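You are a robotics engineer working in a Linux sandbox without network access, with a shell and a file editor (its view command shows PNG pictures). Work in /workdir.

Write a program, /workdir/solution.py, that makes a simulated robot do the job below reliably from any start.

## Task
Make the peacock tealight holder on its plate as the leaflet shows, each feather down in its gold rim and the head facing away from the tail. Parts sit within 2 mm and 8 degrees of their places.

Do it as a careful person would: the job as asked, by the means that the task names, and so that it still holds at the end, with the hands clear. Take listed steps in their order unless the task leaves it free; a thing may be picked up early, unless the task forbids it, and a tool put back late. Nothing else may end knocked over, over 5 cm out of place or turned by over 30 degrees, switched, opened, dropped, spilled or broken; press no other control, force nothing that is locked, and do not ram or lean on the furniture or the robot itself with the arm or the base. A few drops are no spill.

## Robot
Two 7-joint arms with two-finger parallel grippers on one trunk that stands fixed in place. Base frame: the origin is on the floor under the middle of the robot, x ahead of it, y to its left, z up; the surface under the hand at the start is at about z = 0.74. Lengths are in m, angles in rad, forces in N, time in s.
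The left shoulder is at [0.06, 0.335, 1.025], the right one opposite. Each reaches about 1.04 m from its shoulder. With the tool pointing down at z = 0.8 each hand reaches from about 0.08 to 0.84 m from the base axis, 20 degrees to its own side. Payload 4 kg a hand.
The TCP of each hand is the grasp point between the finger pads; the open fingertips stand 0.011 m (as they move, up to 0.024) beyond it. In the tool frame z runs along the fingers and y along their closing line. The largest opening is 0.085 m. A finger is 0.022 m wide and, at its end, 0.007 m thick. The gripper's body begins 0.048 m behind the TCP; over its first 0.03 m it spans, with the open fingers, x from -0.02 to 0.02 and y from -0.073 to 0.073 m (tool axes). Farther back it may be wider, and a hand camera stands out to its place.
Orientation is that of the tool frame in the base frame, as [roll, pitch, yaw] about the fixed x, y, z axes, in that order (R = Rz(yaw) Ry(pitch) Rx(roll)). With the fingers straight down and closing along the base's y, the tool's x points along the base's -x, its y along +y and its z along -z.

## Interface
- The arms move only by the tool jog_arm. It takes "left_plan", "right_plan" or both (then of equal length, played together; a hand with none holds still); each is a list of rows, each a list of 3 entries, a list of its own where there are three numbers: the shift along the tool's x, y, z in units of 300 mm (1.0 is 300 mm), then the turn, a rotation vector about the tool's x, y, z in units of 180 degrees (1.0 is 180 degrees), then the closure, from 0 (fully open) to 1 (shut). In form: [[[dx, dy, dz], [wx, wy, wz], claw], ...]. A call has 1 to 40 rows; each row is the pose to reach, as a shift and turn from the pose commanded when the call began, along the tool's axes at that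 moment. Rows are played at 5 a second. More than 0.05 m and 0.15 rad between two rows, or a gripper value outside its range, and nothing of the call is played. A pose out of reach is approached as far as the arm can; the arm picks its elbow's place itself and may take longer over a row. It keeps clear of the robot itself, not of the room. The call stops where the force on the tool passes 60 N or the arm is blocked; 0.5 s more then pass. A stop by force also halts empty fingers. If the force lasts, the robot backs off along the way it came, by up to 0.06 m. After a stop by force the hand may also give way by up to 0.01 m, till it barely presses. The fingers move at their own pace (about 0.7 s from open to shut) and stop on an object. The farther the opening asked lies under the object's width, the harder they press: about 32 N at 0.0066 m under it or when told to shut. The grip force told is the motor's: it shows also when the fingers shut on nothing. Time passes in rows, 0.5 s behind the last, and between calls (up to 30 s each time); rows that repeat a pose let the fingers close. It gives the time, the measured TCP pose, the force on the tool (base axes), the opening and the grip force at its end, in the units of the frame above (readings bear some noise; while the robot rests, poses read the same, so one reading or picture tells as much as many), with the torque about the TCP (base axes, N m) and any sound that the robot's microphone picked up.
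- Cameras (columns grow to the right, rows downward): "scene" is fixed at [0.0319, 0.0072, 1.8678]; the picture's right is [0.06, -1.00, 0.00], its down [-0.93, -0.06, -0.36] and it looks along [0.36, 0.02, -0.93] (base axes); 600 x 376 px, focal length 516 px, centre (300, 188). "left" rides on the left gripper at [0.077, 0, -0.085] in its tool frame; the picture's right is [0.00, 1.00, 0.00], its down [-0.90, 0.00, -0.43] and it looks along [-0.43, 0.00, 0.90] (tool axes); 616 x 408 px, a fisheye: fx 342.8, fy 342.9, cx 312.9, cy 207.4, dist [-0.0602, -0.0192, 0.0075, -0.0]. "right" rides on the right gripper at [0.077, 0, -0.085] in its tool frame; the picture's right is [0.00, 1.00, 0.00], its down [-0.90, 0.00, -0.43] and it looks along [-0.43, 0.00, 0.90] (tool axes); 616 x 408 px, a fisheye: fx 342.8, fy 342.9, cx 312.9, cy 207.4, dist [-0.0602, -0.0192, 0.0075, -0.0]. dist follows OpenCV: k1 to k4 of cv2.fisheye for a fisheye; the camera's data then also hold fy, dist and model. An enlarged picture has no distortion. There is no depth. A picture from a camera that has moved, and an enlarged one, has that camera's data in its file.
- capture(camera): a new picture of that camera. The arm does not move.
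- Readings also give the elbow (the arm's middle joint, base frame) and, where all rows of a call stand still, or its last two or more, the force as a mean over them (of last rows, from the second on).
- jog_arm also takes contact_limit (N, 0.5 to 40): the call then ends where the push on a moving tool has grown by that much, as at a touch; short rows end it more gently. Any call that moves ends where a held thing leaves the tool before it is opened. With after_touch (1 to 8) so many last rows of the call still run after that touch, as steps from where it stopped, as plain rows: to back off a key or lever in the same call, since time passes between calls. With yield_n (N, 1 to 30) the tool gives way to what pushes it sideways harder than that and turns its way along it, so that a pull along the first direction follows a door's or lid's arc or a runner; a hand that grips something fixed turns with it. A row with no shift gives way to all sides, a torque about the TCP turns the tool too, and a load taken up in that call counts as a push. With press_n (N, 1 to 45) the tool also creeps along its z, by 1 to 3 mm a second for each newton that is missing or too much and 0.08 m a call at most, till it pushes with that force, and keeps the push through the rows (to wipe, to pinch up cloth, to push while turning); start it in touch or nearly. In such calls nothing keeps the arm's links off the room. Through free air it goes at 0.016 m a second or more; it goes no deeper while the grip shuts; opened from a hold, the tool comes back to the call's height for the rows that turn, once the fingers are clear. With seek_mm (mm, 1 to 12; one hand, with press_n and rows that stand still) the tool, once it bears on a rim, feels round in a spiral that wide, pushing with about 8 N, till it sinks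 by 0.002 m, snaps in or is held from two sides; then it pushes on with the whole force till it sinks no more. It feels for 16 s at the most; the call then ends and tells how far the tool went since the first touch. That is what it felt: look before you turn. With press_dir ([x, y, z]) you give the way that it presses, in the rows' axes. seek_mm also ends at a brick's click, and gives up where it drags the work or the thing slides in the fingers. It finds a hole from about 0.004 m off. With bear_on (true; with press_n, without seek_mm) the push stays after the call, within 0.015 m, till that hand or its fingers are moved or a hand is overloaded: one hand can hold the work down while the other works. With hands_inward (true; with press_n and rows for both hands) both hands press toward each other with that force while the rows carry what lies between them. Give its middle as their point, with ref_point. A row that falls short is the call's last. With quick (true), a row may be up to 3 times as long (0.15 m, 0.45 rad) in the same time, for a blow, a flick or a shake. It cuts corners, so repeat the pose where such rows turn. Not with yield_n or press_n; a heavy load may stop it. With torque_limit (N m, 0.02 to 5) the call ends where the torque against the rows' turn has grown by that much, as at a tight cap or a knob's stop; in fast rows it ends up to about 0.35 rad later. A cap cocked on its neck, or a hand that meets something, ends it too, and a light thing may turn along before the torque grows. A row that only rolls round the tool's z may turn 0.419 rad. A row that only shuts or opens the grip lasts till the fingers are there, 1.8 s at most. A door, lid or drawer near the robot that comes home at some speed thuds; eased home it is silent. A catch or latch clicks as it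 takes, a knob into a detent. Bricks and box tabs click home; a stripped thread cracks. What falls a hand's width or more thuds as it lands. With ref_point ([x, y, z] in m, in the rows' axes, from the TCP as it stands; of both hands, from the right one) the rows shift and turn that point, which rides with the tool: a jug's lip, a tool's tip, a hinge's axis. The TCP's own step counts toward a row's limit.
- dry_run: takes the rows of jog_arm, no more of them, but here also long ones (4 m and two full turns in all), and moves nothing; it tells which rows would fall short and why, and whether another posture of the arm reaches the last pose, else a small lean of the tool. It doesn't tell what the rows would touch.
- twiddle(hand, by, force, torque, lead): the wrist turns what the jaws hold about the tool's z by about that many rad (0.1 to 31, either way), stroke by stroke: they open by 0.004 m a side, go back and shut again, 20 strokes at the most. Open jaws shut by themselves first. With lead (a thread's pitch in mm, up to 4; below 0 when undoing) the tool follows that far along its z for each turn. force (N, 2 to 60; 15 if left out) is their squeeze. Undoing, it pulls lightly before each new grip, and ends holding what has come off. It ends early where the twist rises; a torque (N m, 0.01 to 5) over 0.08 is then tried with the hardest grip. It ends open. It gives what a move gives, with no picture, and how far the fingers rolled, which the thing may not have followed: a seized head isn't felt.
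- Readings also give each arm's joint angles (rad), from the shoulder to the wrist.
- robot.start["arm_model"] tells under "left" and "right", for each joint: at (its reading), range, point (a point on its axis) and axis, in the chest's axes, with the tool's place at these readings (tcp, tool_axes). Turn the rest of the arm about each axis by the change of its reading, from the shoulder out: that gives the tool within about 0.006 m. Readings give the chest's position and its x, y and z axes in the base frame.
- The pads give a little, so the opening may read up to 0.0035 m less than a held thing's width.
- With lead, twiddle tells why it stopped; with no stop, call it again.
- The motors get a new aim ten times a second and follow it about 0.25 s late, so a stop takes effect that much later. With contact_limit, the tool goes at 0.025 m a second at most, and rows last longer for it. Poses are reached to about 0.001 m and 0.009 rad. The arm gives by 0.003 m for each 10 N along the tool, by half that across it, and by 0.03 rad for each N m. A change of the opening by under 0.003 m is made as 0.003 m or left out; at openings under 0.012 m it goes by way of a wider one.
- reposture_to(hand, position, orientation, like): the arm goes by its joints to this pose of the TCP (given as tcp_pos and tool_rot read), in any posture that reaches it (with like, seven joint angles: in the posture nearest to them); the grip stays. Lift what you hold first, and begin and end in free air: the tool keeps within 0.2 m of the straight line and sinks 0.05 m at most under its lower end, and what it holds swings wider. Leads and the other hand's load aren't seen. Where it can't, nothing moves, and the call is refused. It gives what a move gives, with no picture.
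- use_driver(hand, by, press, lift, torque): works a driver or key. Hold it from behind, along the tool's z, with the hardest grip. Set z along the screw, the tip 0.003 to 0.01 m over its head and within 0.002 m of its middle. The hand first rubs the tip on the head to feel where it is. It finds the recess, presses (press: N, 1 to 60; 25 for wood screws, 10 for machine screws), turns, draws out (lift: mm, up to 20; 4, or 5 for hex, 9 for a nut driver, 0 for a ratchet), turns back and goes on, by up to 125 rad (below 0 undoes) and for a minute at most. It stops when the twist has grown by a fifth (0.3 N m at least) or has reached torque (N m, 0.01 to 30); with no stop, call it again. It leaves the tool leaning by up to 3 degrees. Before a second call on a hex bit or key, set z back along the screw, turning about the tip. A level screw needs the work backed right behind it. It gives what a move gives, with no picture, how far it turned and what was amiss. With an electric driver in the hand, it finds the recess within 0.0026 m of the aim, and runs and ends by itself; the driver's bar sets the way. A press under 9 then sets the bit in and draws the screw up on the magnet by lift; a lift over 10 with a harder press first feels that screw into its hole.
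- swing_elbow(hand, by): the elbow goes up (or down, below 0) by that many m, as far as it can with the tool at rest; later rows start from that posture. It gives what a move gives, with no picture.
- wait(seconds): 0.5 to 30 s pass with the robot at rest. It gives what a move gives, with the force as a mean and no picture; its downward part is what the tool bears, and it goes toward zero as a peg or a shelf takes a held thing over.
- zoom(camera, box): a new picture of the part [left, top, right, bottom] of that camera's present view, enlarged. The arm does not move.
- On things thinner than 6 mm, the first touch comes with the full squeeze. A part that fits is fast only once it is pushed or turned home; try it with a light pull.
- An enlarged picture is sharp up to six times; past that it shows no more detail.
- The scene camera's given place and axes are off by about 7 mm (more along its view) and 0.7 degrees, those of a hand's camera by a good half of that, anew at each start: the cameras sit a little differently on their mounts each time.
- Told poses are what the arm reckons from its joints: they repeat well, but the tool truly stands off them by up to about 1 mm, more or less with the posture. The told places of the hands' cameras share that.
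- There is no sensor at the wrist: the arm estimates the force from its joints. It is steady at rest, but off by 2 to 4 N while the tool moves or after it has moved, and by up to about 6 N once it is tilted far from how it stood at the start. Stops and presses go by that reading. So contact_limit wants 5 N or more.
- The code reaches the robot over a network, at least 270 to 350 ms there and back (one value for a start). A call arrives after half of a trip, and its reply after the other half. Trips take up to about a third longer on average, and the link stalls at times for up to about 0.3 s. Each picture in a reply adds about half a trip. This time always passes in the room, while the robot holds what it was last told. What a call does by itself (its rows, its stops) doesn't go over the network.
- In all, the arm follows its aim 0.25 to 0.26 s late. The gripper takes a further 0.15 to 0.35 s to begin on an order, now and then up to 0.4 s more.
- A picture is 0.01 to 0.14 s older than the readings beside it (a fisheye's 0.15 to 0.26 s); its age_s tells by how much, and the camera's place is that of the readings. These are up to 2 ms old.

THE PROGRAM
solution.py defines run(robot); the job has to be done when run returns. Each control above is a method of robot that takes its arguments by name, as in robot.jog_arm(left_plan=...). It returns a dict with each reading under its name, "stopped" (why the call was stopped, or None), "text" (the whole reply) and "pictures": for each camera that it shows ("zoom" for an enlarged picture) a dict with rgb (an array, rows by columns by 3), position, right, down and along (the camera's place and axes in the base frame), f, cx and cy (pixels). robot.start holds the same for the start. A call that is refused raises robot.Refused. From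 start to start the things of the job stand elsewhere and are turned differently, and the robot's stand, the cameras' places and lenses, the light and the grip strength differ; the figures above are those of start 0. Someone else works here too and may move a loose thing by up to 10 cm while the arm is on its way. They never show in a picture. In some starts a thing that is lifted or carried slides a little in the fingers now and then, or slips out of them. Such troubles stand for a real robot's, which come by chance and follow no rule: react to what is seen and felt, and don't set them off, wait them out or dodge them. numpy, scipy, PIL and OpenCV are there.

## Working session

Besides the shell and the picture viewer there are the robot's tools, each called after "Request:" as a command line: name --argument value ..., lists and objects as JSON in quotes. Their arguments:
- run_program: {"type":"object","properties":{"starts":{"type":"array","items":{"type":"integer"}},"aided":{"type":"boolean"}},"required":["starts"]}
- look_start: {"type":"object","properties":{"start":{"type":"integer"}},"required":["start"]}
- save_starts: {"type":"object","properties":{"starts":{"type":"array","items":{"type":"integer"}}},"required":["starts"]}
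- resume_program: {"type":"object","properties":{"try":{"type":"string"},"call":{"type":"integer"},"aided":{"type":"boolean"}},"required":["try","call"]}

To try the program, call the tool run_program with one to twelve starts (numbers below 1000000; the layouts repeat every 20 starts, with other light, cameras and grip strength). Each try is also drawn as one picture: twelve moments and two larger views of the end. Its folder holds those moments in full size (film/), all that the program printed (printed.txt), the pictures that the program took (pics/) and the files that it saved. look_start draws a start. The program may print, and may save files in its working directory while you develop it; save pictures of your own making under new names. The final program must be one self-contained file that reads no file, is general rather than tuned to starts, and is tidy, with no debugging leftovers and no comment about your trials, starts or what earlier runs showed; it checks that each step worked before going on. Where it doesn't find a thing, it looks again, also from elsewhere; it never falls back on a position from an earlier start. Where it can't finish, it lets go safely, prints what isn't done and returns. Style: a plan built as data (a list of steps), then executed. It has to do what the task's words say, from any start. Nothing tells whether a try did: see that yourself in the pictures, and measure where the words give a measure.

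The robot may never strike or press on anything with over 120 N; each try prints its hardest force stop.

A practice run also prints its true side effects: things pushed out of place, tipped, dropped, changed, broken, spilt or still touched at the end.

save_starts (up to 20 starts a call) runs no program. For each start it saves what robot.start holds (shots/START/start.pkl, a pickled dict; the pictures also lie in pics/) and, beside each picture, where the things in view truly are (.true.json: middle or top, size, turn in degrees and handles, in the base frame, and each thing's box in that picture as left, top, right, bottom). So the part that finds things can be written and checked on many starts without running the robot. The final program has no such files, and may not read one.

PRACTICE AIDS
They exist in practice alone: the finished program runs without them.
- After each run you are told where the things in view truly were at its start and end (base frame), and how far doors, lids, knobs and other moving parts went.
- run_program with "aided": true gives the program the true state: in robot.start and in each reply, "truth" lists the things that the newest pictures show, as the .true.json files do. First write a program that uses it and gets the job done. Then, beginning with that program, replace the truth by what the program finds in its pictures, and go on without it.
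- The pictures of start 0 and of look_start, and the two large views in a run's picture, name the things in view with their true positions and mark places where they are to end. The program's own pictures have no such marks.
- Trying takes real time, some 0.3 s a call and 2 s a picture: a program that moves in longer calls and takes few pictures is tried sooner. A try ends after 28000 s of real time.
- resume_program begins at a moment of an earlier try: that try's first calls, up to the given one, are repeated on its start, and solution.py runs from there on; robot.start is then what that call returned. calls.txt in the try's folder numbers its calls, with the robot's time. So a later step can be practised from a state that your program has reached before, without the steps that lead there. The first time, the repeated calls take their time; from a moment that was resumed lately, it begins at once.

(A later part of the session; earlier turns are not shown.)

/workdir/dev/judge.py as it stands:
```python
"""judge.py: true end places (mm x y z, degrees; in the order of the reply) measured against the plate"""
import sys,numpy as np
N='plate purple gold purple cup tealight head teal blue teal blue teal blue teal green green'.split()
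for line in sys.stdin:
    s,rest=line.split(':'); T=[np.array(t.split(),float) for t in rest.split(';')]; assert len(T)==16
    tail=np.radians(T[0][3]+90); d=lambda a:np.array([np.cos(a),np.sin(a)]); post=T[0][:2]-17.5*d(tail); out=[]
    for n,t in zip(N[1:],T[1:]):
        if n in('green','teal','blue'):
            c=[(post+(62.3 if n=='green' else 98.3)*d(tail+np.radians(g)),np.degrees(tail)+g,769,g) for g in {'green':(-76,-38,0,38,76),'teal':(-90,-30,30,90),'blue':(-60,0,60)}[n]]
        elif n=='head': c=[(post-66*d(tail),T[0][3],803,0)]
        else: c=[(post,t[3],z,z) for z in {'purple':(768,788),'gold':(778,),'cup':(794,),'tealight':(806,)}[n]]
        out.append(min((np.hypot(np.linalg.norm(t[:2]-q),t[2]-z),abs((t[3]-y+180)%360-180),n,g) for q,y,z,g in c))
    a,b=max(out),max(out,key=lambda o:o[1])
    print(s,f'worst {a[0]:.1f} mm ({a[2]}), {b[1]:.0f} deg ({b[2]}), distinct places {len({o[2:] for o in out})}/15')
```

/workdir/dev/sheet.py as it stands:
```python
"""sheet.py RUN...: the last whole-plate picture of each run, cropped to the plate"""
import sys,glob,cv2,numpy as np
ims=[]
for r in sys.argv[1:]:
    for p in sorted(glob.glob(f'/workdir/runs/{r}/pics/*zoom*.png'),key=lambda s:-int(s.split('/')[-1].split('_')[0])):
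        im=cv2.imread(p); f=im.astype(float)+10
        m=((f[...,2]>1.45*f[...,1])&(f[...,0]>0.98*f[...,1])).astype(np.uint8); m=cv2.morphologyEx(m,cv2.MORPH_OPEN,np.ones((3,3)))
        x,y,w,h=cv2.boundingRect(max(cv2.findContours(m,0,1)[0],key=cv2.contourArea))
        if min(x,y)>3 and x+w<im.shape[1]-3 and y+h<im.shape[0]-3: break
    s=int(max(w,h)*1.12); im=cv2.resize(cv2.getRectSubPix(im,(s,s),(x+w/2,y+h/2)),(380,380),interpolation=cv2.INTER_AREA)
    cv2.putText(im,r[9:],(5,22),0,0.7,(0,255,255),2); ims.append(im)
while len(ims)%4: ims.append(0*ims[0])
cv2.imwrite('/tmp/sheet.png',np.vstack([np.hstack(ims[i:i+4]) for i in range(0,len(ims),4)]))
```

Request:
run_program --starts '[422,424,423,425,427,428,430,432,435,438]' --aided false

```text
start 422: the program ran to its end; ended at 1204 s after 666 calls; force stops 0; side effects: none; picture: runs/059_start422/film.png
truly, at the start (base frame, m): peacock plate middle [0.513, -0.025, 0.772], turned -90.0 degrees; purple silk bangle middle [0.354, -0.208, 0.756], turned 90.0 degrees; gold silk bangle middle [0.354, -0.325, 0.756], turned 33.0 degrees; purple silk bangle middle [0.495, -0.315, 0.756], turned -90.0 degrees; candle cup middle [0.507, -0.235, 0.761], turned 178.0 degrees; tealight middle [0.57, -0.241, 0.759], turned -122.0 degrees; peacock head middle [0.554, -0.388, 0.78], turned 57.0 degrees; large teal feather middle [0.594, 0.154, 0.757], turned -17.0 degrees; large blue feather middle [0.616, 0.224, 0.757], turned -74.0 degrees; large teal feather middle [0.507, 0.275, 0.757], turned -103.0 degrees; large blue feather middle [0.673, 0.278, 0.746], turned 62.0 degrees; large teal feather middle [0.426, 0.273, 0.757], turned -118.0 degrees; large blue feather middle [0.401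, 0.369, 0.746], turned -141.0 degrees; large teal feather middle [0.453, 0.203, 0.757], turned 91.0 degrees; small green feather middle [0.336, 0.017, 0.746], turned -102.0 degrees; small green feather middle [0.354, -0.044, 0.757], turned -116.0 degrees
truly, at the end (base frame, m): peacock plate middle [0.513, -0.025, 0.772], turned -90.0 degrees; purple silk bangle middle [0.494, -0.025, 0.768], turned 91.0 degrees; gold silk bangle middle [0.494, -0.026, 0.778], turned 31.0 degrees; purple silk bangle middle [0.495, -0.025, 0.788], turned -74.0 degrees; candle cup middle [0.495, -0.024, 0.794], turned -167.0 degrees; tealight middle [0.495, -0.025, 0.806], turned -123.0 degrees; peacock head middle [0.429, -0.025, 0.803], turned -91.0 degrees; large teal feather middle [0.58, -0.073, 0.769], turned -31.0 degrees; large blue feather middle [0.544, -0.11, 0.769], turned -59.0 degrees; large teal feather middle [0.58, 0.024, 0.769], turned 32.0 degrees; large blue feather middle [0.593, -0.025, 0.769], turned 3.0 degrees; large teal feather middle [0.495, 0.074, 0.769], turned 91.0 degrees; large blue feather middle [0.545, 0.06, 0.769], turned 60.0 degrees; large teal feather middle [0.495, -0.123, 0.769], turned -88.0 degrees; small green feather middle [0.51, 0.035, 0.769], turned 77.0 degrees; small green feather middle [0.51, -0.085, 0.769], turned -76.0 degrees
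large teal feather in outer rim 5: the large teal feather has moved in the fingers
The peacock tealight holder is finished.

start 424: the program ran to its end; ended at 1386 s after 730 calls; force stops 0; side effects: none; picture: runs/059_start424/film.png
truly, at the start (base frame, m): peacock plate middle [0.463, -0.075, 0.772], turned -90.0 degrees; purple silk bangle middle [0.293, -0.157, 0.754], turned -177.0 degrees; gold silk bangle middle [0.296, -0.061, 0.756], turned -180.0 degrees; purple silk bangle middle [0.438, -0.471, 0.745], turned 114.0 degrees; candle cup middle [0.434, -0.286, 0.761], turned 87.0 degrees; tealight middle [0.525, -0.284, 0.759], turned -126.0 degrees; peacock head middle [0.537, -0.441, 0.78], turned -135.0 degrees; large teal feather middle [0.668, 0.169, 0.746], turned 137.0 degrees; large blue feather middle [0.544, 0.165, 0.757], turned 12.0 degrees; large teal feather middle [0.355, 0.289, 0.749], turned 168.0 degrees; large blue feather middle [0.454, 0.08, 0.757], turned 16.0 degrees; large teal feather middle [0.483, 0.288, 0.75], turned -43.0 degrees; large blue feather middle [0.404, 0.267, 0.757], turned 169.0 degrees; large teal feather middle [0.31, 0.082, 0.757], turned 3.0 degrees; small green feather middle [0.285, 0.196, 0.746], turned 53.0 degrees; small green feather middle [0.332, 0.166, 0.757], turned 19.0 degrees
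truly, at the end (base frame, m): peacock plate middle [0.463, -0.075, 0.772], turned -90.0 degrees; purple silk bangle middle [0.445, -0.076, 0.768], turned -176.0 degrees; gold silk bangle middle [0.445, -0.075, 0.778], turned -177.0 degrees; purple silk bangle middle [0.445, -0.075, 0.788], turned 112.0 degrees; candle cup middle [0.445, -0.075, 0.794], turned 87.0 degrees; tealight middle [0.445, -0.075, 0.806], turned -126.0 degrees; peacock head middle [0.379, -0.075, 0.803], turned -88.0 degrees; large teal feather middle [0.53, -0.124, 0.769], turned -29.0 degrees; large blue feather middle [0.544, -0.075, 0.769], turned -1.0 degrees; large teal feather middle [0.445, 0.024, 0.769], turned 90.0 degrees; large blue feather middle [0.494, -0.16, 0.769], turned -61.0 degrees; large teal feather middle [0.53, -0.026, 0.769], turned 30.0 degrees; large blue feather middle [0.494, 0.01, 0.769], turned 60.0 degrees; large teal feather middle [0.445, -0.173, 0.769], turned -90.0 degrees; small green feather middle [0.46, -0.015, 0.769], turned 76.0 degrees; small green feather middle [0.494, -0.113, 0.769], turned -38.0 degrees
small green feather in inner rim 5: the small green feather has moved in the fingers
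The peacock tealight holder is finished.

start 423: the program ran to its end; ended at 1319 s after 707 calls; force stops 0; side effects: none; picture: runs/059_start423/film.png
truly, at the start (base frame, m): peacock plate middle [0.513, -0.075, 0.772], turned -90.0 degrees; purple silk bangle middle [0.382, -0.299, 0.756], turned 28.0 degrees; gold silk bangle middle [0.374, -0.408, 0.756], turned 33.0 degrees; purple silk bangle middle [0.495, -0.365, 0.756], turned -90.0 degrees; candle cup middle [0.48, -0.282, 0.761], turned -123.0 degrees; tealight middle [0.652, -0.355, 0.755], turned -32.0 degrees; peacock head middle [0.546, -0.459, 0.78], turned 104.0 degrees; large teal feather middle [0.617, 0.123, 0.757], turned 0.0 degrees; large blue feather middle [0.553, 0.166, 0.757], turned -79.0 degrees; large teal feather middle [0.376, 0.3, 0.746], turned -51.0 degrees; large blue feather middle [0.376, -0.1, 0.757], turned 87.0 degrees; large teal feather middle [0.586, 0.311, 0.746], turned -13.0 degrees; large blue feather middle [0.505, 0.319, 0.746], turned 134.0 degrees; large teal feather middle [0.352, 0.146, 0.757], turned 48.0 degrees; small green feather middle [0.322, 0.019, 0.746], turned -102.0 degrees; small green feather middle [0.415, 0.169, 0.757], turned -107.0 degrees
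truly, at the end (base frame, m): peacock plate middle [0.513, -0.075, 0.772], turned -90.0 degrees; purple silk bangle middle [0.495, -0.075, 0.768], turned 29.0 degrees; gold silk bangle middle [0.494, -0.074, 0.778], turned 29.0 degrees; purple silk bangle middle [0.495, -0.076, 0.788], turned -90.0 degrees; candle cup middle [0.495, -0.075, 0.794], turned -123.0 degrees; tealight middle [0.496, -0.075, 0.806], turned -30.0 degrees; peacock head middle [0.429, -0.075, 0.803], turned -90.0 degrees; large teal feather middle [0.58, -0.124, 0.769], turned -31.0 degrees; large blue feather middle [0.593, -0.075, 0.769], turned -2.0 degrees; large teal feather middle [0.495, 0.023, 0.769], turned 88.0 degrees; large blue feather middle [0.544, -0.16, 0.769], turned -61.0 degrees; large teal feather middle [0.58, -0.026, 0.769], turned 31.0 degrees; large blue feather middle [0.544, 0.01, 0.769], turned 60.0 degrees; large teal feather middle [0.495, -0.173, 0.769], turned -92.0 degrees; small green feather middle [0.51, -0.015, 0.769], turned 76.0 degrees; small green feather middle [0.544, -0.113, 0.769], turned -38.0 degrees
The peacock tealight holder is finished.

start 425: the program ran to its end; ended at 1793 s after 932 calls; force stops 0; side effects: none; picture: runs/059_start425/film.png
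truly, at the start (base frame, m): peacock plate middle [0.513, -0.125, 0.772], turned -90.0 degrees; purple silk bangle middle [0.341, -0.324, 0.754], turned 34.0 degrees; gold silk bangle middle [0.386, -0.439, 0.756], turned 94.0 degrees; purple silk bangle middle [0.486, -0.455, 0.756], turned 93.0 degrees; candle cup middle [0.534, -0.31, 0.761], turned -84.0 degrees; tealight middle [0.602, -0.34, 0.759], turned -109.0 degrees; peacock head middle [0.515, -0.392, 0.791], turned -27.0 degrees; large teal feather middle [0.583, 0.055, 0.757], turned 123.0 degrees; large blue feather middle [0.734, 0.101, 0.746], turned 24.0 degrees; large teal feather middle [0.443, 0.272, 0.746], turned 13.0 degrees; large blue feather middle [0.628, 0.201, 0.757], turned 119.0 degrees; large teal feather middle [0.421, 0.197, 0.757], turned 148.0 degrees; large blue feather middle [0.587, 0.27, 0.746], turned -80.0 degrees; large teal feather middle [0.367, -0.011, 0.757], turned -175.0 degrees; small green feather middle [0.529, 0.078, 0.757], turned -41.0 degrees; small green feather middle [0.37, -0.09, 0.757], turned -132.0 degrees
truly, at the end (base frame, m): peacock plate middle [0.513, -0.124, 0.772], turned -90.0 degrees; purple silk bangle middle [0.495, -0.124, 0.768], turned 36.0 degrees; gold silk bangle middle [0.495, -0.123, 0.778], turned 96.0 degrees; purple silk bangle middle [0.495, -0.124, 0.788], turned 108.0 degrees; candle cup middle [0.495, -0.124, 0.794], turned -55.0 degrees; tealight middle [0.495, -0.124, 0.806], turned -109.0 degrees; peacock head middle [0.43, -0.124, 0.803], turned -90.0 degrees; large teal feather middle [0.581, -0.172, 0.769], turned -30.0 degrees; large blue feather middle [0.593, -0.123, 0.769], turned 0.0 degrees; large teal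 feather middle [0.495, -0.025, 0.769], turned 90.0 degrees; large blue feather middle [0.545, -0.209, 0.769], turned -60.0 degrees; large teal feather middle [0.58, -0.075, 0.769], turned 30.0 degrees; large blue feather middle [0.544, -0.039, 0.769], turned 62.0 degrees; large teal feather middle [0.496, -0.222, 0.769], turned -91.0 degrees; small green feather middle [0.511, -0.184, 0.769], turned -76.0 degrees; small green feather middle [0.544, -0.162, 0.769], turned -38.0 degrees
small green feather in inner rim 4: the small green feather slipped out of the fingers
large teal feather in outer rim 7: the large teal feather slipped out of the fingers
candle cup in the post: the candle cup has moved in the fingers
peacock head in its socket: the peacock head has moved in the fingers
The peacock tealight holder is finished.

start 427: the program ran to its end; ended at 1453 s after 782 calls; force stops 0; side effects: none; picture: runs/059_start427/film.png
truly, at the start (base frame, m): peacock plate middle [0.513, -0.025, 0.772], turned -90.0 degrees; purple silk bangle middle [0.357, -0.02, 0.756], turned 89.0 degrees; gold silk bangle middle [0.379, -0.374, 0.756], turned 48.0 degrees; purple silk bangle middle [0.53, -0.294, 0.756], turned 5.0 degrees; candle cup middle [0.359, -0.234, 0.761], turned 101.0 degrees; tealight middle [0.627, -0.223, 0.759], turned -38.0 degrees; peacock head middle [0.574, -0.388, 0.78], turned 14.0 degrees; large teal feather middle [0.577, 0.141, 0.757], turned -161.0 degrees; large blue feather middle [0.638, 0.157, 0.757], turned -99.0 degrees; large teal feather middle [0.511, 0.318, 0.757], turned -65.0 degrees; large blue feather middle [0.338, 0.061, 0.752], turned -34.0 degrees; large teal feather middle [0.578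, 0.32, 0.757], turned 155.0 degrees; large blue feather middle [0.441, 0.252, 0.757], turned -153.0 degrees; large teal feather middle [0.332, 0.115, 0.757], turned -179.0 degrees; small green feather middle [0.403, 0.143, 0.757], turned -10.0 degrees; small green feather middle [0.491, 0.213, 0.757], turned 20.0 degrees
truly, at the end (base frame, m): peacock plate middle [0.513, -0.025, 0.772], turned -90.0 degrees; purple silk bangle middle [0.496, -0.025, 0.768], turned 92.0 degrees; gold silk bangle middle [0.496, -0.025, 0.778], turned 51.0 degrees; purple silk bangle middle [0.495, -0.025, 0.788], turned 4.0 degrees; candle cup middle [0.495, -0.025, 0.794], turned 97.0 degrees; tealight middle [0.496, -0.025, 0.806], turned -38.0 degrees; peacock head middle [0.429, -0.025, 0.803], turned -91.0 degrees; large teal feather middle [0.58, -0.074, 0.769], turned -29.0 degrees; large blue feather middle [0.544, -0.109, 0.769], turned -59.0 degrees; large teal feather middle [0.58, 0.025, 0.769], turned 29.0 degrees; large blue feather middle [0.593, -0.025, 0.769], turned 0.0 degrees; large teal feather middle [0.495, 0.073, 0.769], turned 89.0 degrees; large blue feather middle [0.544, 0.06, 0.769], turned 60.0 degrees; large teal feather middle [0.495, -0.123, 0.769], turned -90.0 degrees; small green feather middle [0.557, -0.025, 0.769], turned -1.0 degrees; small green feather middle [0.544, -0.062, 0.769], turned -37.0 degrees
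small green feather in inner rim 2: the small green feather is no longer where it was
small green feather in inner rim 4: the small green feather has moved in the fingers
large blue feather in outer rim 2: the large blue feather has moved in the fingers
candle cup in the post: the candle cup has moved in the fingers
The peacock tealight holder is finished.

start 428: the program ran to its end; ended at 1295 s after 688 calls; force stops 0; side effects: none; picture: runs/059_start428/film.png
truly, at the start (base frame, m): peacock plate middle [0.513, -0.125, 0.772], turned -90.0 degrees; purple silk bangle middle [0.339, -0.321, 0.753], turned 95.0 degrees; gold silk bangle middle [0.425, -0.397, 0.756], turned 97.0 degrees; purple silk bangle middle [0.536, -0.402, 0.756], turned -94.0 degrees; candle cup middle [0.473, -0.316, 0.761], turned -137.0 degrees; tealight middle [0.68, -0.395, 0.748], turned -7.0 degrees; peacock head middle [0.528, -0.484, 0.78], turned 108.0 degrees; large teal feather middle [0.637, 0.028, 0.757], turned -171.0 degrees; large blue feather middle [0.609, 0.135, 0.757], turned 179.0 degrees; large teal feather middle [0.559, 0.166, 0.757], turned -75.0 degrees; large blue feather middle [0.36, -0.146, 0.757], turned -107.0 degrees; large teal feather middle [0.536, 0.234, 0.75], turned -163.0 degrees; large blue feather middle [0.387, 0.269, 0.746], turned -165.0 degrees; large teal feather middle [0.42, 0.081, 0.757], turned -24.0 degrees; small green feather middle [0.523, 0.086, 0.757], turned -11.0 degrees; small green feather middle [0.463, 0.101, 0.757], turned -81.0 degrees
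truly, at the end (base frame, m): peacock plate middle [0.513, -0.125, 0.772], turned -90.0 degrees; purple silk bangle middle [0.494, -0.125, 0.768], turned 94.0 degrees; gold silk bangle middle [0.494, -0.125, 0.778], turned 101.0 degrees; purple silk bangle middle [0.495, -0.125, 0.788], turned -96.0 degrees; candle cup middle [0.496, -0.124, 0.794], turned -137.0 degrees; tealight middle [0.496, -0.125, 0.806], turned -8.0 degrees; peacock head middle [0.429, -0.124, 0.803], turned -90.0 degrees; large teal feather middle [0.495, -0.223, 0.769], turned -90.0 degrees; large blue feather middle [0.544, -0.21, 0.769], turned -59.0 degrees; large teal feather middle [0.58, -0.076, 0.769], turned 31.0 degrees; large blue feather middle [0.593, -0.125, 0.769], turned 0.0 degrees; large teal feather middle [0.495, -0.027, 0.769], turned 90.0 degrees; large blue feather middle [0.544, -0.04, 0.769], turned 62.0 degrees; large teal feather middle [0.581, -0.174, 0.769], turned -30.0 degrees; small green feather middle [0.51, -0.185, 0.769], turned -76.0 degrees; small green feather middle [0.544, -0.163, 0.769], turned -39.0 degrees
purple bangle number 3 on the post: the purple bangle has moved in the fingers
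peacock head in its socket: the peacock head has moved in the fingers
The peacock tealight holder is finished.

start 430: the program ran to its end; ended at 1465 s after 771 calls; force stops 0; side effects: none; picture: runs/059_start430/film.png
truly, at the start (base frame, m): peacock plate middle [0.513, -0.025, 0.772], turned -90.0 degrees; purple silk bangle middle [0.361, -0.282, 0.756], turned -96.0 degrees; gold silk bangle middle [0.363, -0.375, 0.752], turned -40.0 degrees; purple silk bangle middle [0.507, -0.289, 0.756], turned 93.0 degrees; candle cup middle [0.481, -0.211, 0.761], turned 101.0 degrees; tealight middle [0.621, -0.204, 0.759], turned 98.0 degrees; peacock head middle [0.524, -0.387, 0.78], turned 64.0 degrees; large teal feather middle [0.737, 0.218, 0.746], turned -124.0 degrees; large blue feather middle [0.619, 0.222, 0.757], turned 79.0 degrees; large teal feather middle [0.458, 0.25, 0.757], turned 148.0 degrees; large blue feather middle [0.484, 0.143, 0.757], turned 20.0 degrees; large teal feather middle [0.471, 0.331, 0.753], turned 97.0 degrees; large blue feather middle [0.571, 0.337, 0.749], turned 18.0 degrees; large teal feather middle [0.352, 0.131, 0.757], turned -135.0 degrees; small green feather middle [0.353, 0.067, 0.757], turned -137.0 degrees; small green feather middle [0.351, 0.314, 0.757], turned 39.0 degrees
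truly, at the end (base frame, m): peacock plate middle [0.512, -0.025, 0.772], turned -90.0 degrees; purple silk bangle middle [0.495, -0.025, 0.788], turned -99.0 degrees; gold silk bangle middle [0.496, -0.025, 0.778], turned -43.0 degrees; purple silk bangle middle [0.494, -0.025, 0.768], turned 96.0 degrees; candle cup middle [0.495, -0.024, 0.794], turned 101.0 degrees; tealight middle [0.495, -0.024, 0.806], turned 98.0 degrees; peacock head middle [0.429, -0.024, 0.803], turned -90.0 degrees; large teal feather middle [0.58, 0.024, 0.769], turned 31.0 degrees; large blue feather middle [0.593, -0.024, 0.769], turned 0.0 degrees; large teal feather middle [0.495, -0.123, 0.769], turned -90.0 degrees; large blue feather middle [0.544, -0.11, 0.769], turned -61.0 degrees; large teal feather middle [0.495, 0.073, 0.769], turned 90.0 degrees; large blue feather middle [0.544, 0.06, 0.769], turned 61.0 degrees; large teal feather middle [0.58, -0.074, 0.769], turned -31.0 degrees; small green feather middle [0.51, -0.086, 0.769], turned -77.0 degrees; small green feather middle [0.544, 0.013, 0.769], turned 39.0 degrees
The peacock tealight holder is finished.

start 432: the program ran to its end; ended at 1338 s after 690 calls; force stops 0; side effects: none; picture: runs/059_start432/film.png
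truly, at the start (base frame, m): peacock plate middle [0.413, -0.175, 0.772], turned -90.0 degrees; purple silk bangle middle [0.326, -0.351, 0.756], turned -1.0 degrees; gold silk bangle middle [0.26, -0.508, 0.754], turned 167.0 degrees; purple silk bangle middle [0.366, -0.571, 0.745], turned 147.0 degrees; candle cup middle [0.553, -0.519, 0.758], turned 160.0 degrees; tealight middle [0.551, -0.45, 0.755], turned 9.0 degrees; peacock head middle [0.402, -0.465, 0.791], turned 98.0 degrees; large teal feather middle [0.453, 0.055, 0.757], turned -98.0 degrees; large blue feather middle [0.585, 0.077, 0.746], turned 11.0 degrees; large teal feather middle [0.291, 0.105, 0.757], turned -80.0 degrees; large blue feather middle [0.257, 0.003, 0.757], turned -60.0 degrees; large teal feather middle [0.311, 0.222, 0.746], turned 162.0 degrees; large blue feather middle [0.371, 0.222, 0.746], turned 14.0 degrees; large teal feather middle [0.251, -0.114, 0.757], turned 41.0 degrees; small green feather middle [0.534, 0.125, 0.757], turned -28.0 degrees; small green feather middle [0.231, 0.111, 0.746], turned -76.0 degrees
truly, at the end (base frame, m): peacock plate middle [0.412, -0.175, 0.772], turned -90.0 degrees; purple silk bangle middle [0.394, -0.175, 0.768], turned -1.0 degrees; gold silk bangle middle [0.395, -0.176, 0.778], turned 165.0 degrees; purple silk bangle middle [0.395, -0.175, 0.788], turned 150.0 degrees; candle cup middle [0.394, -0.176, 0.794], turned 178.0 degrees; tealight middle [0.394, -0.176, 0.806], turned 12.0 degrees; peacock head middle [0.329, -0.175, 0.803], turned -90.0 degrees; large teal feather middle [0.394, -0.273, 0.769], turned -89.0 degrees; large blue feather middle [0.493, -0.175, 0.769], turned -1.0 degrees; large teal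 feather middle [0.48, -0.127, 0.769], turned 31.0 degrees; large blue feather middle [0.444, -0.26, 0.769], turned -60.0 degrees; large teal feather middle [0.395, -0.077, 0.769], turned 89.0 degrees; large blue feather middle [0.444, -0.09, 0.769], turned 61.0 degrees; large teal feather middle [0.48, -0.225, 0.769], turned -30.0 degrees; small green feather middle [0.457, -0.176, 0.769], turned 0.0 degrees; small green feather middle [0.409, -0.115, 0.769], turned 77.0 degrees
gold bangle number 2 on the post: the gold bangle has moved in the fingers
peacock head in its socket: the peacock head has moved in the fingers
The peacock tealight holder is finished.

start 435: the program ran to its end; ended at 1435 s after 780 calls; force stops 0; side effects: none; picture: runs/059_start435/film.png
truly, at the start (base frame, m): peacock plate middle [0.413, -0.175, 0.772], turned -90.0 degrees; purple silk bangle middle [0.234, -0.353, 0.752], turned 43.0 degrees; gold silk bangle middle [0.26, -0.45, 0.756], turned -16.0 degrees; purple silk bangle middle [0.389, -0.497, 0.756], turned -24.0 degrees; candle cup middle [0.55, -0.508, 0.759], turned 82.0 degrees; tealight middle [0.496, -0.336, 0.759], turned 0.0 degrees; peacock head middle [0.488, -0.501, 0.791], turned -173.0 degrees; large teal feather middle [0.582, 0.084, 0.746], turned 147.0 degrees; large blue feather middle [0.527, 0.027, 0.757], turned -154.0 degrees; large teal feather middle [0.435, 0.212, 0.746], turned 67.0 degrees; large blue feather middle [0.304, 0.012, 0.757], turned 42.0 degrees; large teal feather middle [0.492, 0.215, 0.746], turned 79.0 degrees; large blue feather middle [0.315, 0.185, 0.746], turned 153.0 degrees; large teal feather middle [0.418, 0.02, 0.757], turned -135.0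 degrees; small green feather middle [0.265, 0.136, 0.757], turned -62.0 degrees; small green feather middle [0.258, 0.068, 0.757], turned -98.0 degrees
truly, at the end (base frame, m): peacock plate middle [0.412, -0.175, 0.772], turned -90.0 degrees; purple silk bangle middle [0.394, -0.174, 0.768], turned 73.0 degrees; gold silk bangle middle [0.394, -0.176, 0.778], turned -13.0 degrees; purple silk bangle middle [0.395, -0.175, 0.788], turned -22.0 degrees; candle cup middle [0.395, -0.175, 0.794], turned 75.0 degrees; tealight middle [0.395, -0.175, 0.806], turned 15.0 degrees; peacock head middle [0.329, -0.175, 0.803], turned -90.0 degrees; large teal feather middle [0.48, -0.224, 0.769], turned -30.0 degrees; large blue feather middle [0.444, -0.26, 0.769], turned -60.0 degrees; large teal feather middle [0.394, -0.077, 0.769], turned 90.0 degrees; large blue feather middle [0.493, -0.175, 0.769], turned 2.0 degrees; large teal feather middle [0.479, -0.126, 0.769], turned 30.0 degrees; large blue feather middle [0.444, -0.09, 0.769], turned 60.0 degrees; large teal feather middle [0.394, -0.273, 0.769], turned -89.0 degrees; small green feather middle [0.41, -0.115, 0.769], turned 76.0 degrees; small green feather middle [0.444, -0.137, 0.769], turned 37.0 degrees
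large blue feather in outer rim 4: the large blue feather has moved in the fingers
large blue feather in outer rim 6: the large blue feather has moved in the fingers
purple bangle number 1 on the post: the purple bangle slipped out of the fingers
candle cup in the post: the candle cup is no longer where it was
The peacock tealight holder is finished.

start 438: the program ran to its end; ended at 1486 s after 793 calls; force stops 0; side effects: none; picture: runs/059_start438/film.png
truly, at the start (base frame, m): peacock plate middle [0.463, -0.075, 0.772], turned -90.0 degrees; purple silk bangle middle [0.288, -0.217, 0.753], turned -174.0 degrees; gold silk bangle middle [0.397, -0.26, 0.756], turned 4.0 degrees; purple silk bangle middle [0.488, -0.381, 0.756], turned 175.0 degrees; candle cup middle [0.29, -0.042, 0.759], turned 143.0 degrees; tealight middle [0.515, -0.247, 0.759], turned 12.0 degrees; peacock head middle [0.455, -0.458, 0.78], turned -112.0 degrees; large teal feather middle [0.603, 0.202, 0.752], turned 14.0 degrees; large blue feather middle [0.536, 0.084, 0.757], turned -73.0 degrees; large teal feather middle [0.501, 0.321, 0.746], turned -157.0 degrees; large blue feather middle [0.452, 0.084, 0.757], turned 38.0 degrees; large teal feather middle [0.364, 0.245, 0.757], turned 29.0 degrees; large blue feather middle [0.547, 0.233, 0.757], turned -98.0 degrees; large teal feather middle [0.286, 0.065, 0.752], turned 133.0 degrees; small green feather middle [0.345, 0.168, 0.757], turned -3.0 degrees; small green feather middle [0.463, 0.178, 0.757], turned 44.0 degrees
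truly, at the end (base frame, m): peacock plate middle [0.463, -0.075, 0.772], turned -90.0 degrees; purple silk bangle middle [0.444, -0.075, 0.768], turned -163.0 degrees; gold silk bangle middle [0.446, -0.076, 0.778], turned 5.0 degrees; purple silk bangle middle [0.445, -0.075, 0.788], turned 179.0 degrees; candle cup middle [0.445, -0.074, 0.794], turned 147.0 degrees; tealight middle [0.446, -0.074, 0.806], turned 12.0 degrees; peacock head middle [0.379, -0.075, 0.803], turned -90.0 degrees; large teal feather middle [0.445, -0.173, 0.769], turned -91.0 degrees; large blue feather middle [0.495, -0.16, 0.769], turned -60.0 degrees; large teal feather middle [0.445, 0.023, 0.769], turned 90.0 degrees; large blue feather middle [0.544, -0.075, 0.769], turned 0.0 degrees; large teal feather middle [0.53, -0.026, 0.769], turned 31.0 degrees; large blue feather middle [0.494, 0.01, 0.769], turned 60.0 degrees; large teal feather middle [0.53, -0.124, 0.769], turned -33.0 degrees; small green feather middle [0.494, -0.114, 0.769], turned -39.0 degrees; small green feather middle [0.494, -0.037, 0.769], turned 38.0 degrees
small green feather in inner rim 3: the small green feather is no longer where it was
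The peacock tealight holder is finished.
```

```bash
cd /workdir/dev && python judge.py <<'EOF'
422: 513 -25 772 -90; 494 -25 768 91; 494 -26 778 31; 495 -25 788 -74; 495 -24 794 -167; 495 -25 806 -123; 429 -25 803 -91; 580 -73 769 -31; 544 -110 769 -59; 580 24 769 32; 593 -25 769 3; 495 74 769 91; 545 60 769 60; 495 -123 769 -88; 510 35 769 77; 510 -85 769 -76
424: 463 -75 772 -90; 445 -76 768 -176; 445 -75 778 -177; 445 -75 788 112; 445 -75 794 87; 445 -75 806 -126; 379 -75 803 -88; 530 -124 769 -29; 544 -75 769 -1; 445 24 769 90; 494 -160 769 -61; 530 -26 769 30; 494 10 769 60; 445 -173 769 -90; 460 -15 769 76; 494 -113 769 -38
423: 513 -75 772 -90; 495 -75 768 29; 494 -74 778 29; 495 -76 788 -90; 495 -75 794 -123; 496 -75 806 -30; 429 -75 803 -90; 580 -124 769 -31; 593 -75 769 -2; 495 23 769 88; 544 -160 769 -61; 580 -26 769 31; 544 10 769 60; 495 -173 769 -92; 510 -15 769 76; 544 -113 769 -38
425: 513 -124 772 -90; 495 -124 768 36; 495 -123 778 96; 495 -124 788 108; 495 -124 794 -55; 495 -124 806 -109; 430 -124 803 -90; 581 -172 769 -30; 593 -123 769 0; 495 -25 769 90; 545 -209 769 -60; 580 -75 769 30; 544 -39 769 62; 496 -222 769 -91; 511 -184 769 -76; 544 -162 769 -38
427: 513 -25 772 -90; 496 -25 768 92; 496 -25 778 51; 495 -25 788 4; 495 -25 794 97; 496 -25 806 -38; 429 -25 803 -91; 580 -74 769 -29; 544 -109 769 -59; 580 25 769 29; 593 -25 769 0; 495 73 769 89; 544 60 769 60; 495 -123 769 -90; 557 -25 769 -1; 544 -62 769 -37
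428: 513 -125 772 -90; 494 -125 768 94; 494 -125 778 101; 495 -125 788 -96; 496 -124 794 -137; 496 -125 806 -8; 429 -124 803 -90; 495 -223 769 -90; 544 -210 769 -59; 580 -76 769 31; 593 -125 769 0; 495 -27 769 90; 544 -40 769 62; 581 -174 769 -30; 510 -185 769 -76; 544 -163 769 -39
430: 512 -25 772 -90; 495 -25 788 -99; 496 -25 778 -43; 494 -25 768 96; 495 -24 794 101; 495 -24 806 98; 429 -24 803 -90; 580 24 769 31; 593 -24 769 0; 495 -123 769 -90; 544 -110 769 -61; 495 73 769 90; 544 60 769 61; 580 -74 769 -31; 510 -86 769 -77; 544 13 769 39
432: 412 -175 772 -90; 394 -175 768 -1; 395 -176 778 165; 395 -175 788 150; 394 -176 794 178; 394 -176 806 12; 329 -175 803 -90; 394 -273 769 -89; 493 -175 769 -1; 480 -127 769 31; 444 -260 769 -60; 395 -77 769 89; 444 -90 769 61; 480 -225 769 -30; 457 -176 769 0; 409 -115 769 77
435: 412 -175 772 -90; 394 -174 768 73; 394 -176 778 -13; 395 -175 788 -22; 395 -175 794 75; 395 -175 806 15; 329 -175 803 -90; 480 -224 769 -30; 444 -260 769 -60; 394 -77 769 90; 493 -175 769 2; 479 -126 769 30; 444 -90 769 60; 394 -273 769 -89; 410 -115 769 76; 444 -137 769 37
438: 463 -75 772 -90; 444 -75 768 -163; 446 -76 778 5; 445 -75 788 179; 445 -74 794 147; 446 -74 806 12; 379 -75 803 -90; 445 -173 769 -91; 495 -160 769 -60; 445 23 769 90; 544 -75 769 0; 530 -26 769 31; 494 10 769 60; 530 -124 769 -33; 494 -114 769 -39; 494 -37 769 38
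EOF
python sheet.py $(ls ../runs | grep ^059_)
cd ../runs; for k in "slipped out" "has moved in" "no longer where" "did not close" "no grasp" "could not be told" "is finished"; do echo "$k: $(cat 057_*/printed.txt 058_*/printed.txt 059_*/printed.txt | grep -c "$k")"; done; md5sum ../solution.py 059_start422/solution.py
```

```text
422 worst 1.8 mm (gold), 3 deg (blue), distinct places 15/15
424 worst 1.1 mm (purple), 2 deg (head), distinct places 15/15
423 worst 1.8 mm (gold), 2 deg (blue), distinct places 15/15
425 worst 1.3 mm (blue), 2 deg (blue), distinct places 15/15
427 worst 1.5 mm (green), 1 deg (head), distinct places 15/15
428 worst 1.5 mm (purple), 2 deg (blue), distinct places 15/15
430 worst 1.5 mm (gold), 1 deg (teal), distinct places 15/15
432 worst 1.2 mm (teal), 1 deg (teal), distinct places 15/15
435 worst 1.1 mm (purple), 2 deg (blue), distinct places 15/15
438 worst 1.5 mm (purple), 3 deg (teal), distinct places 15/15
slipped out: 5
has moved in: 21
no longer where: 13
did not close: 1
no grasp: 1
could not be told: 1
is finished: 34
b533bded919ca6314630e0e1206873b6  ../solution.py
b533bded919ca6314630e0e1206873b6  059_start422/solution.py
```

View /tmp/sheet.png

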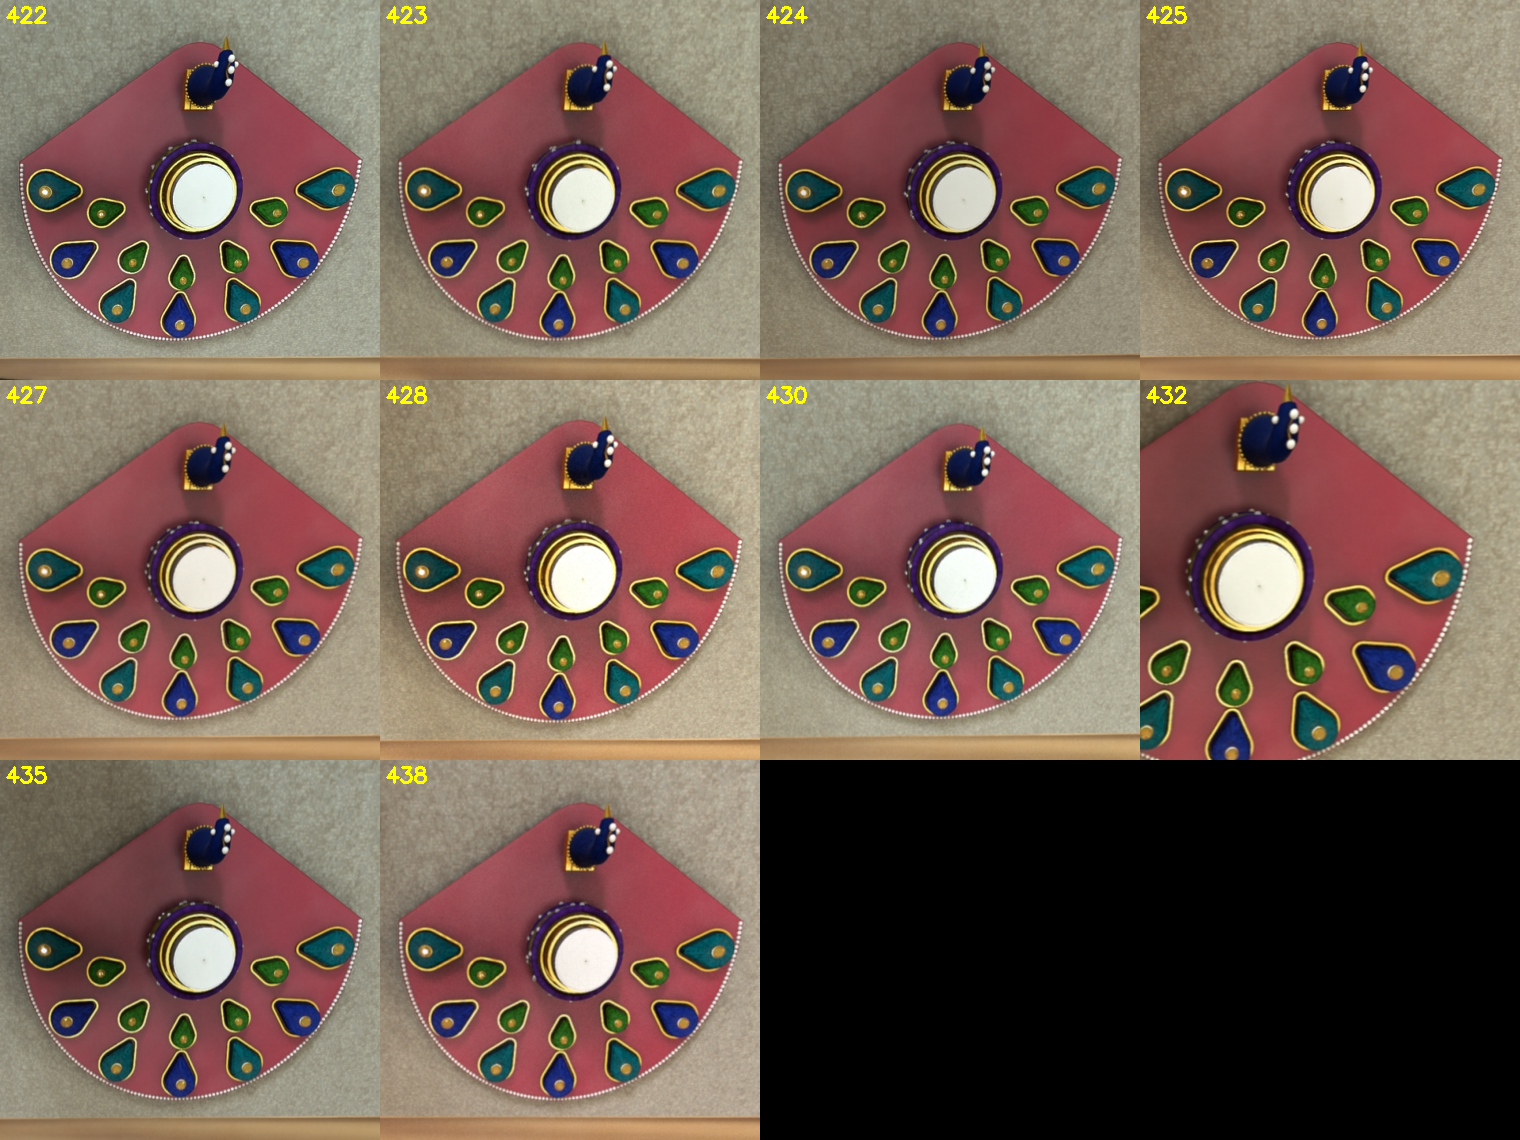

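View /workdir/runs/059_start432/film.png

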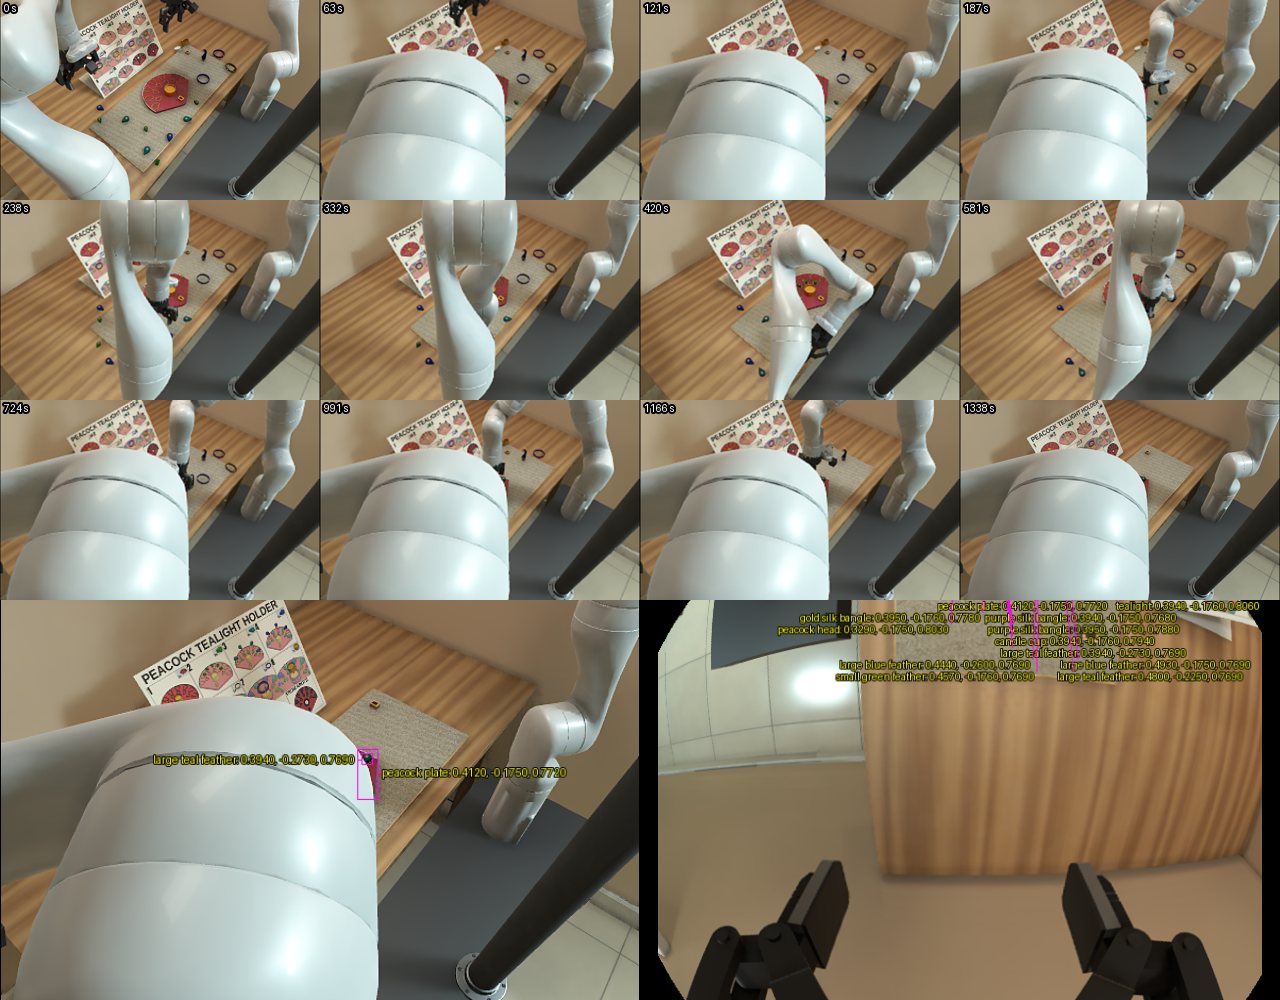

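```bash
cd /workdir/runs/059_start432 && python -c "
import glob,cv2,numpy as np
ps=sorted(glob.glob('pics/*zoom*.png'),key=lambda s:-int(s.split('/')[-1].split('_')[0]))[:6]
print(ps)
ims=[cv2.resize(cv2.imread(p),(616,408),interpolation=cv2.INTER_AREA) for p in ps]
cv2.imwrite('/tmp/last432.png',np.vstack([np.hstack(ims[:3]),np.hstack(ims[3:])]))"
```

```text
['pics/740_zoom.png', 'pics/738_zoom.png', 'pics/736_zoom.png', 'pics/734_zoom.png', 'pics/732_zoom.png', 'pics/731_zoom.png']
```

View /tmp/last432.png

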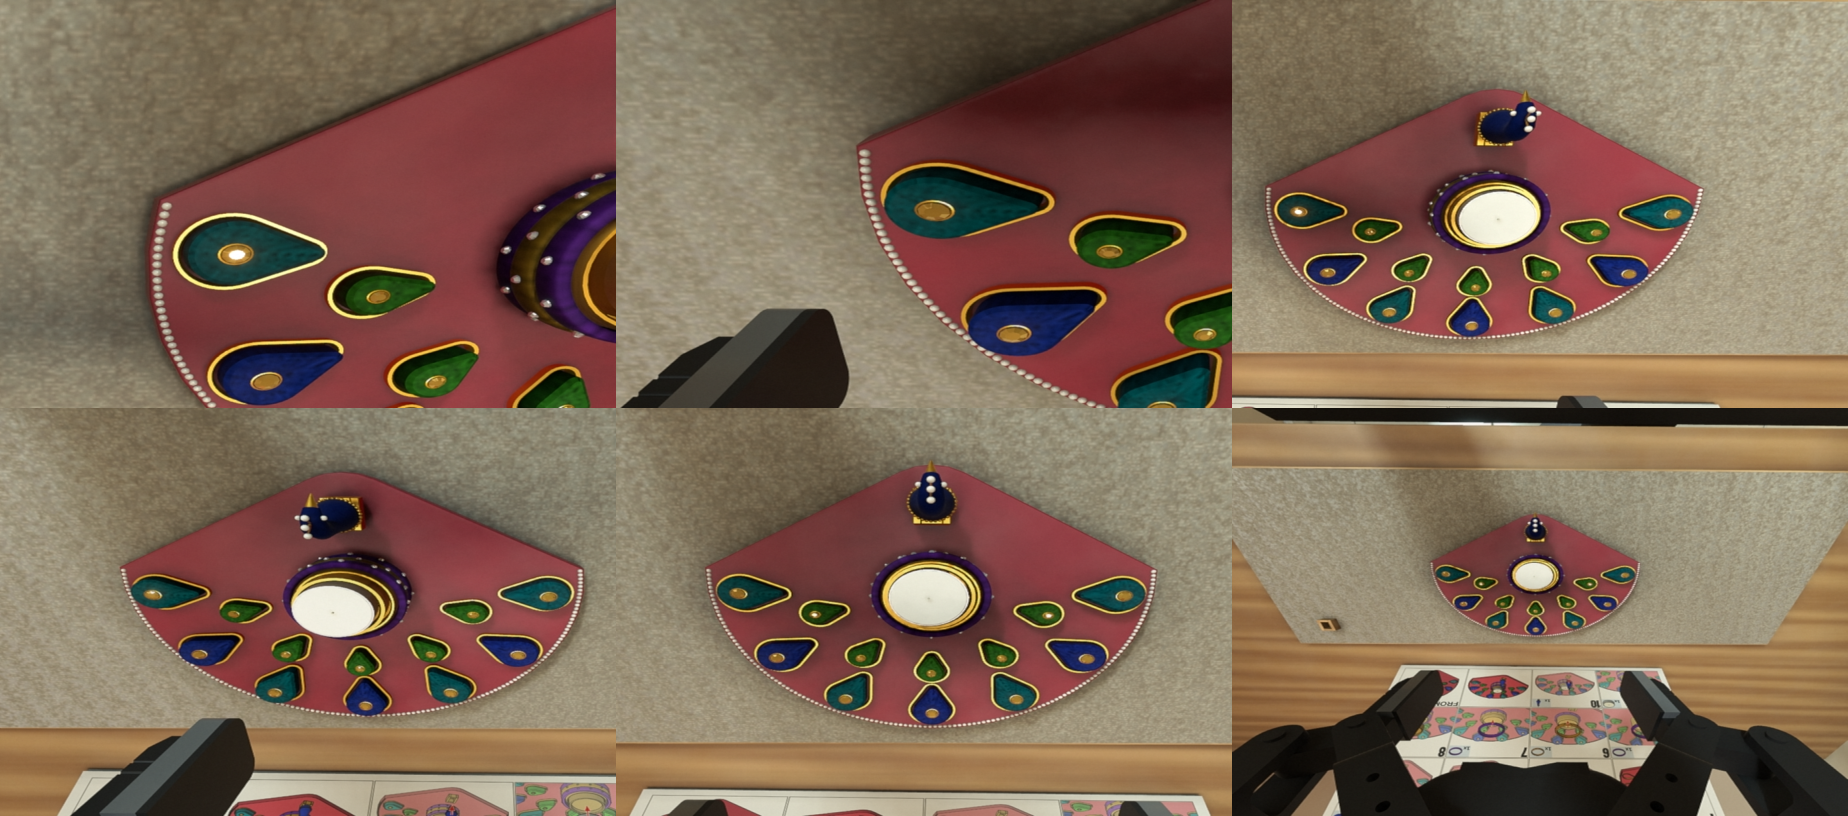

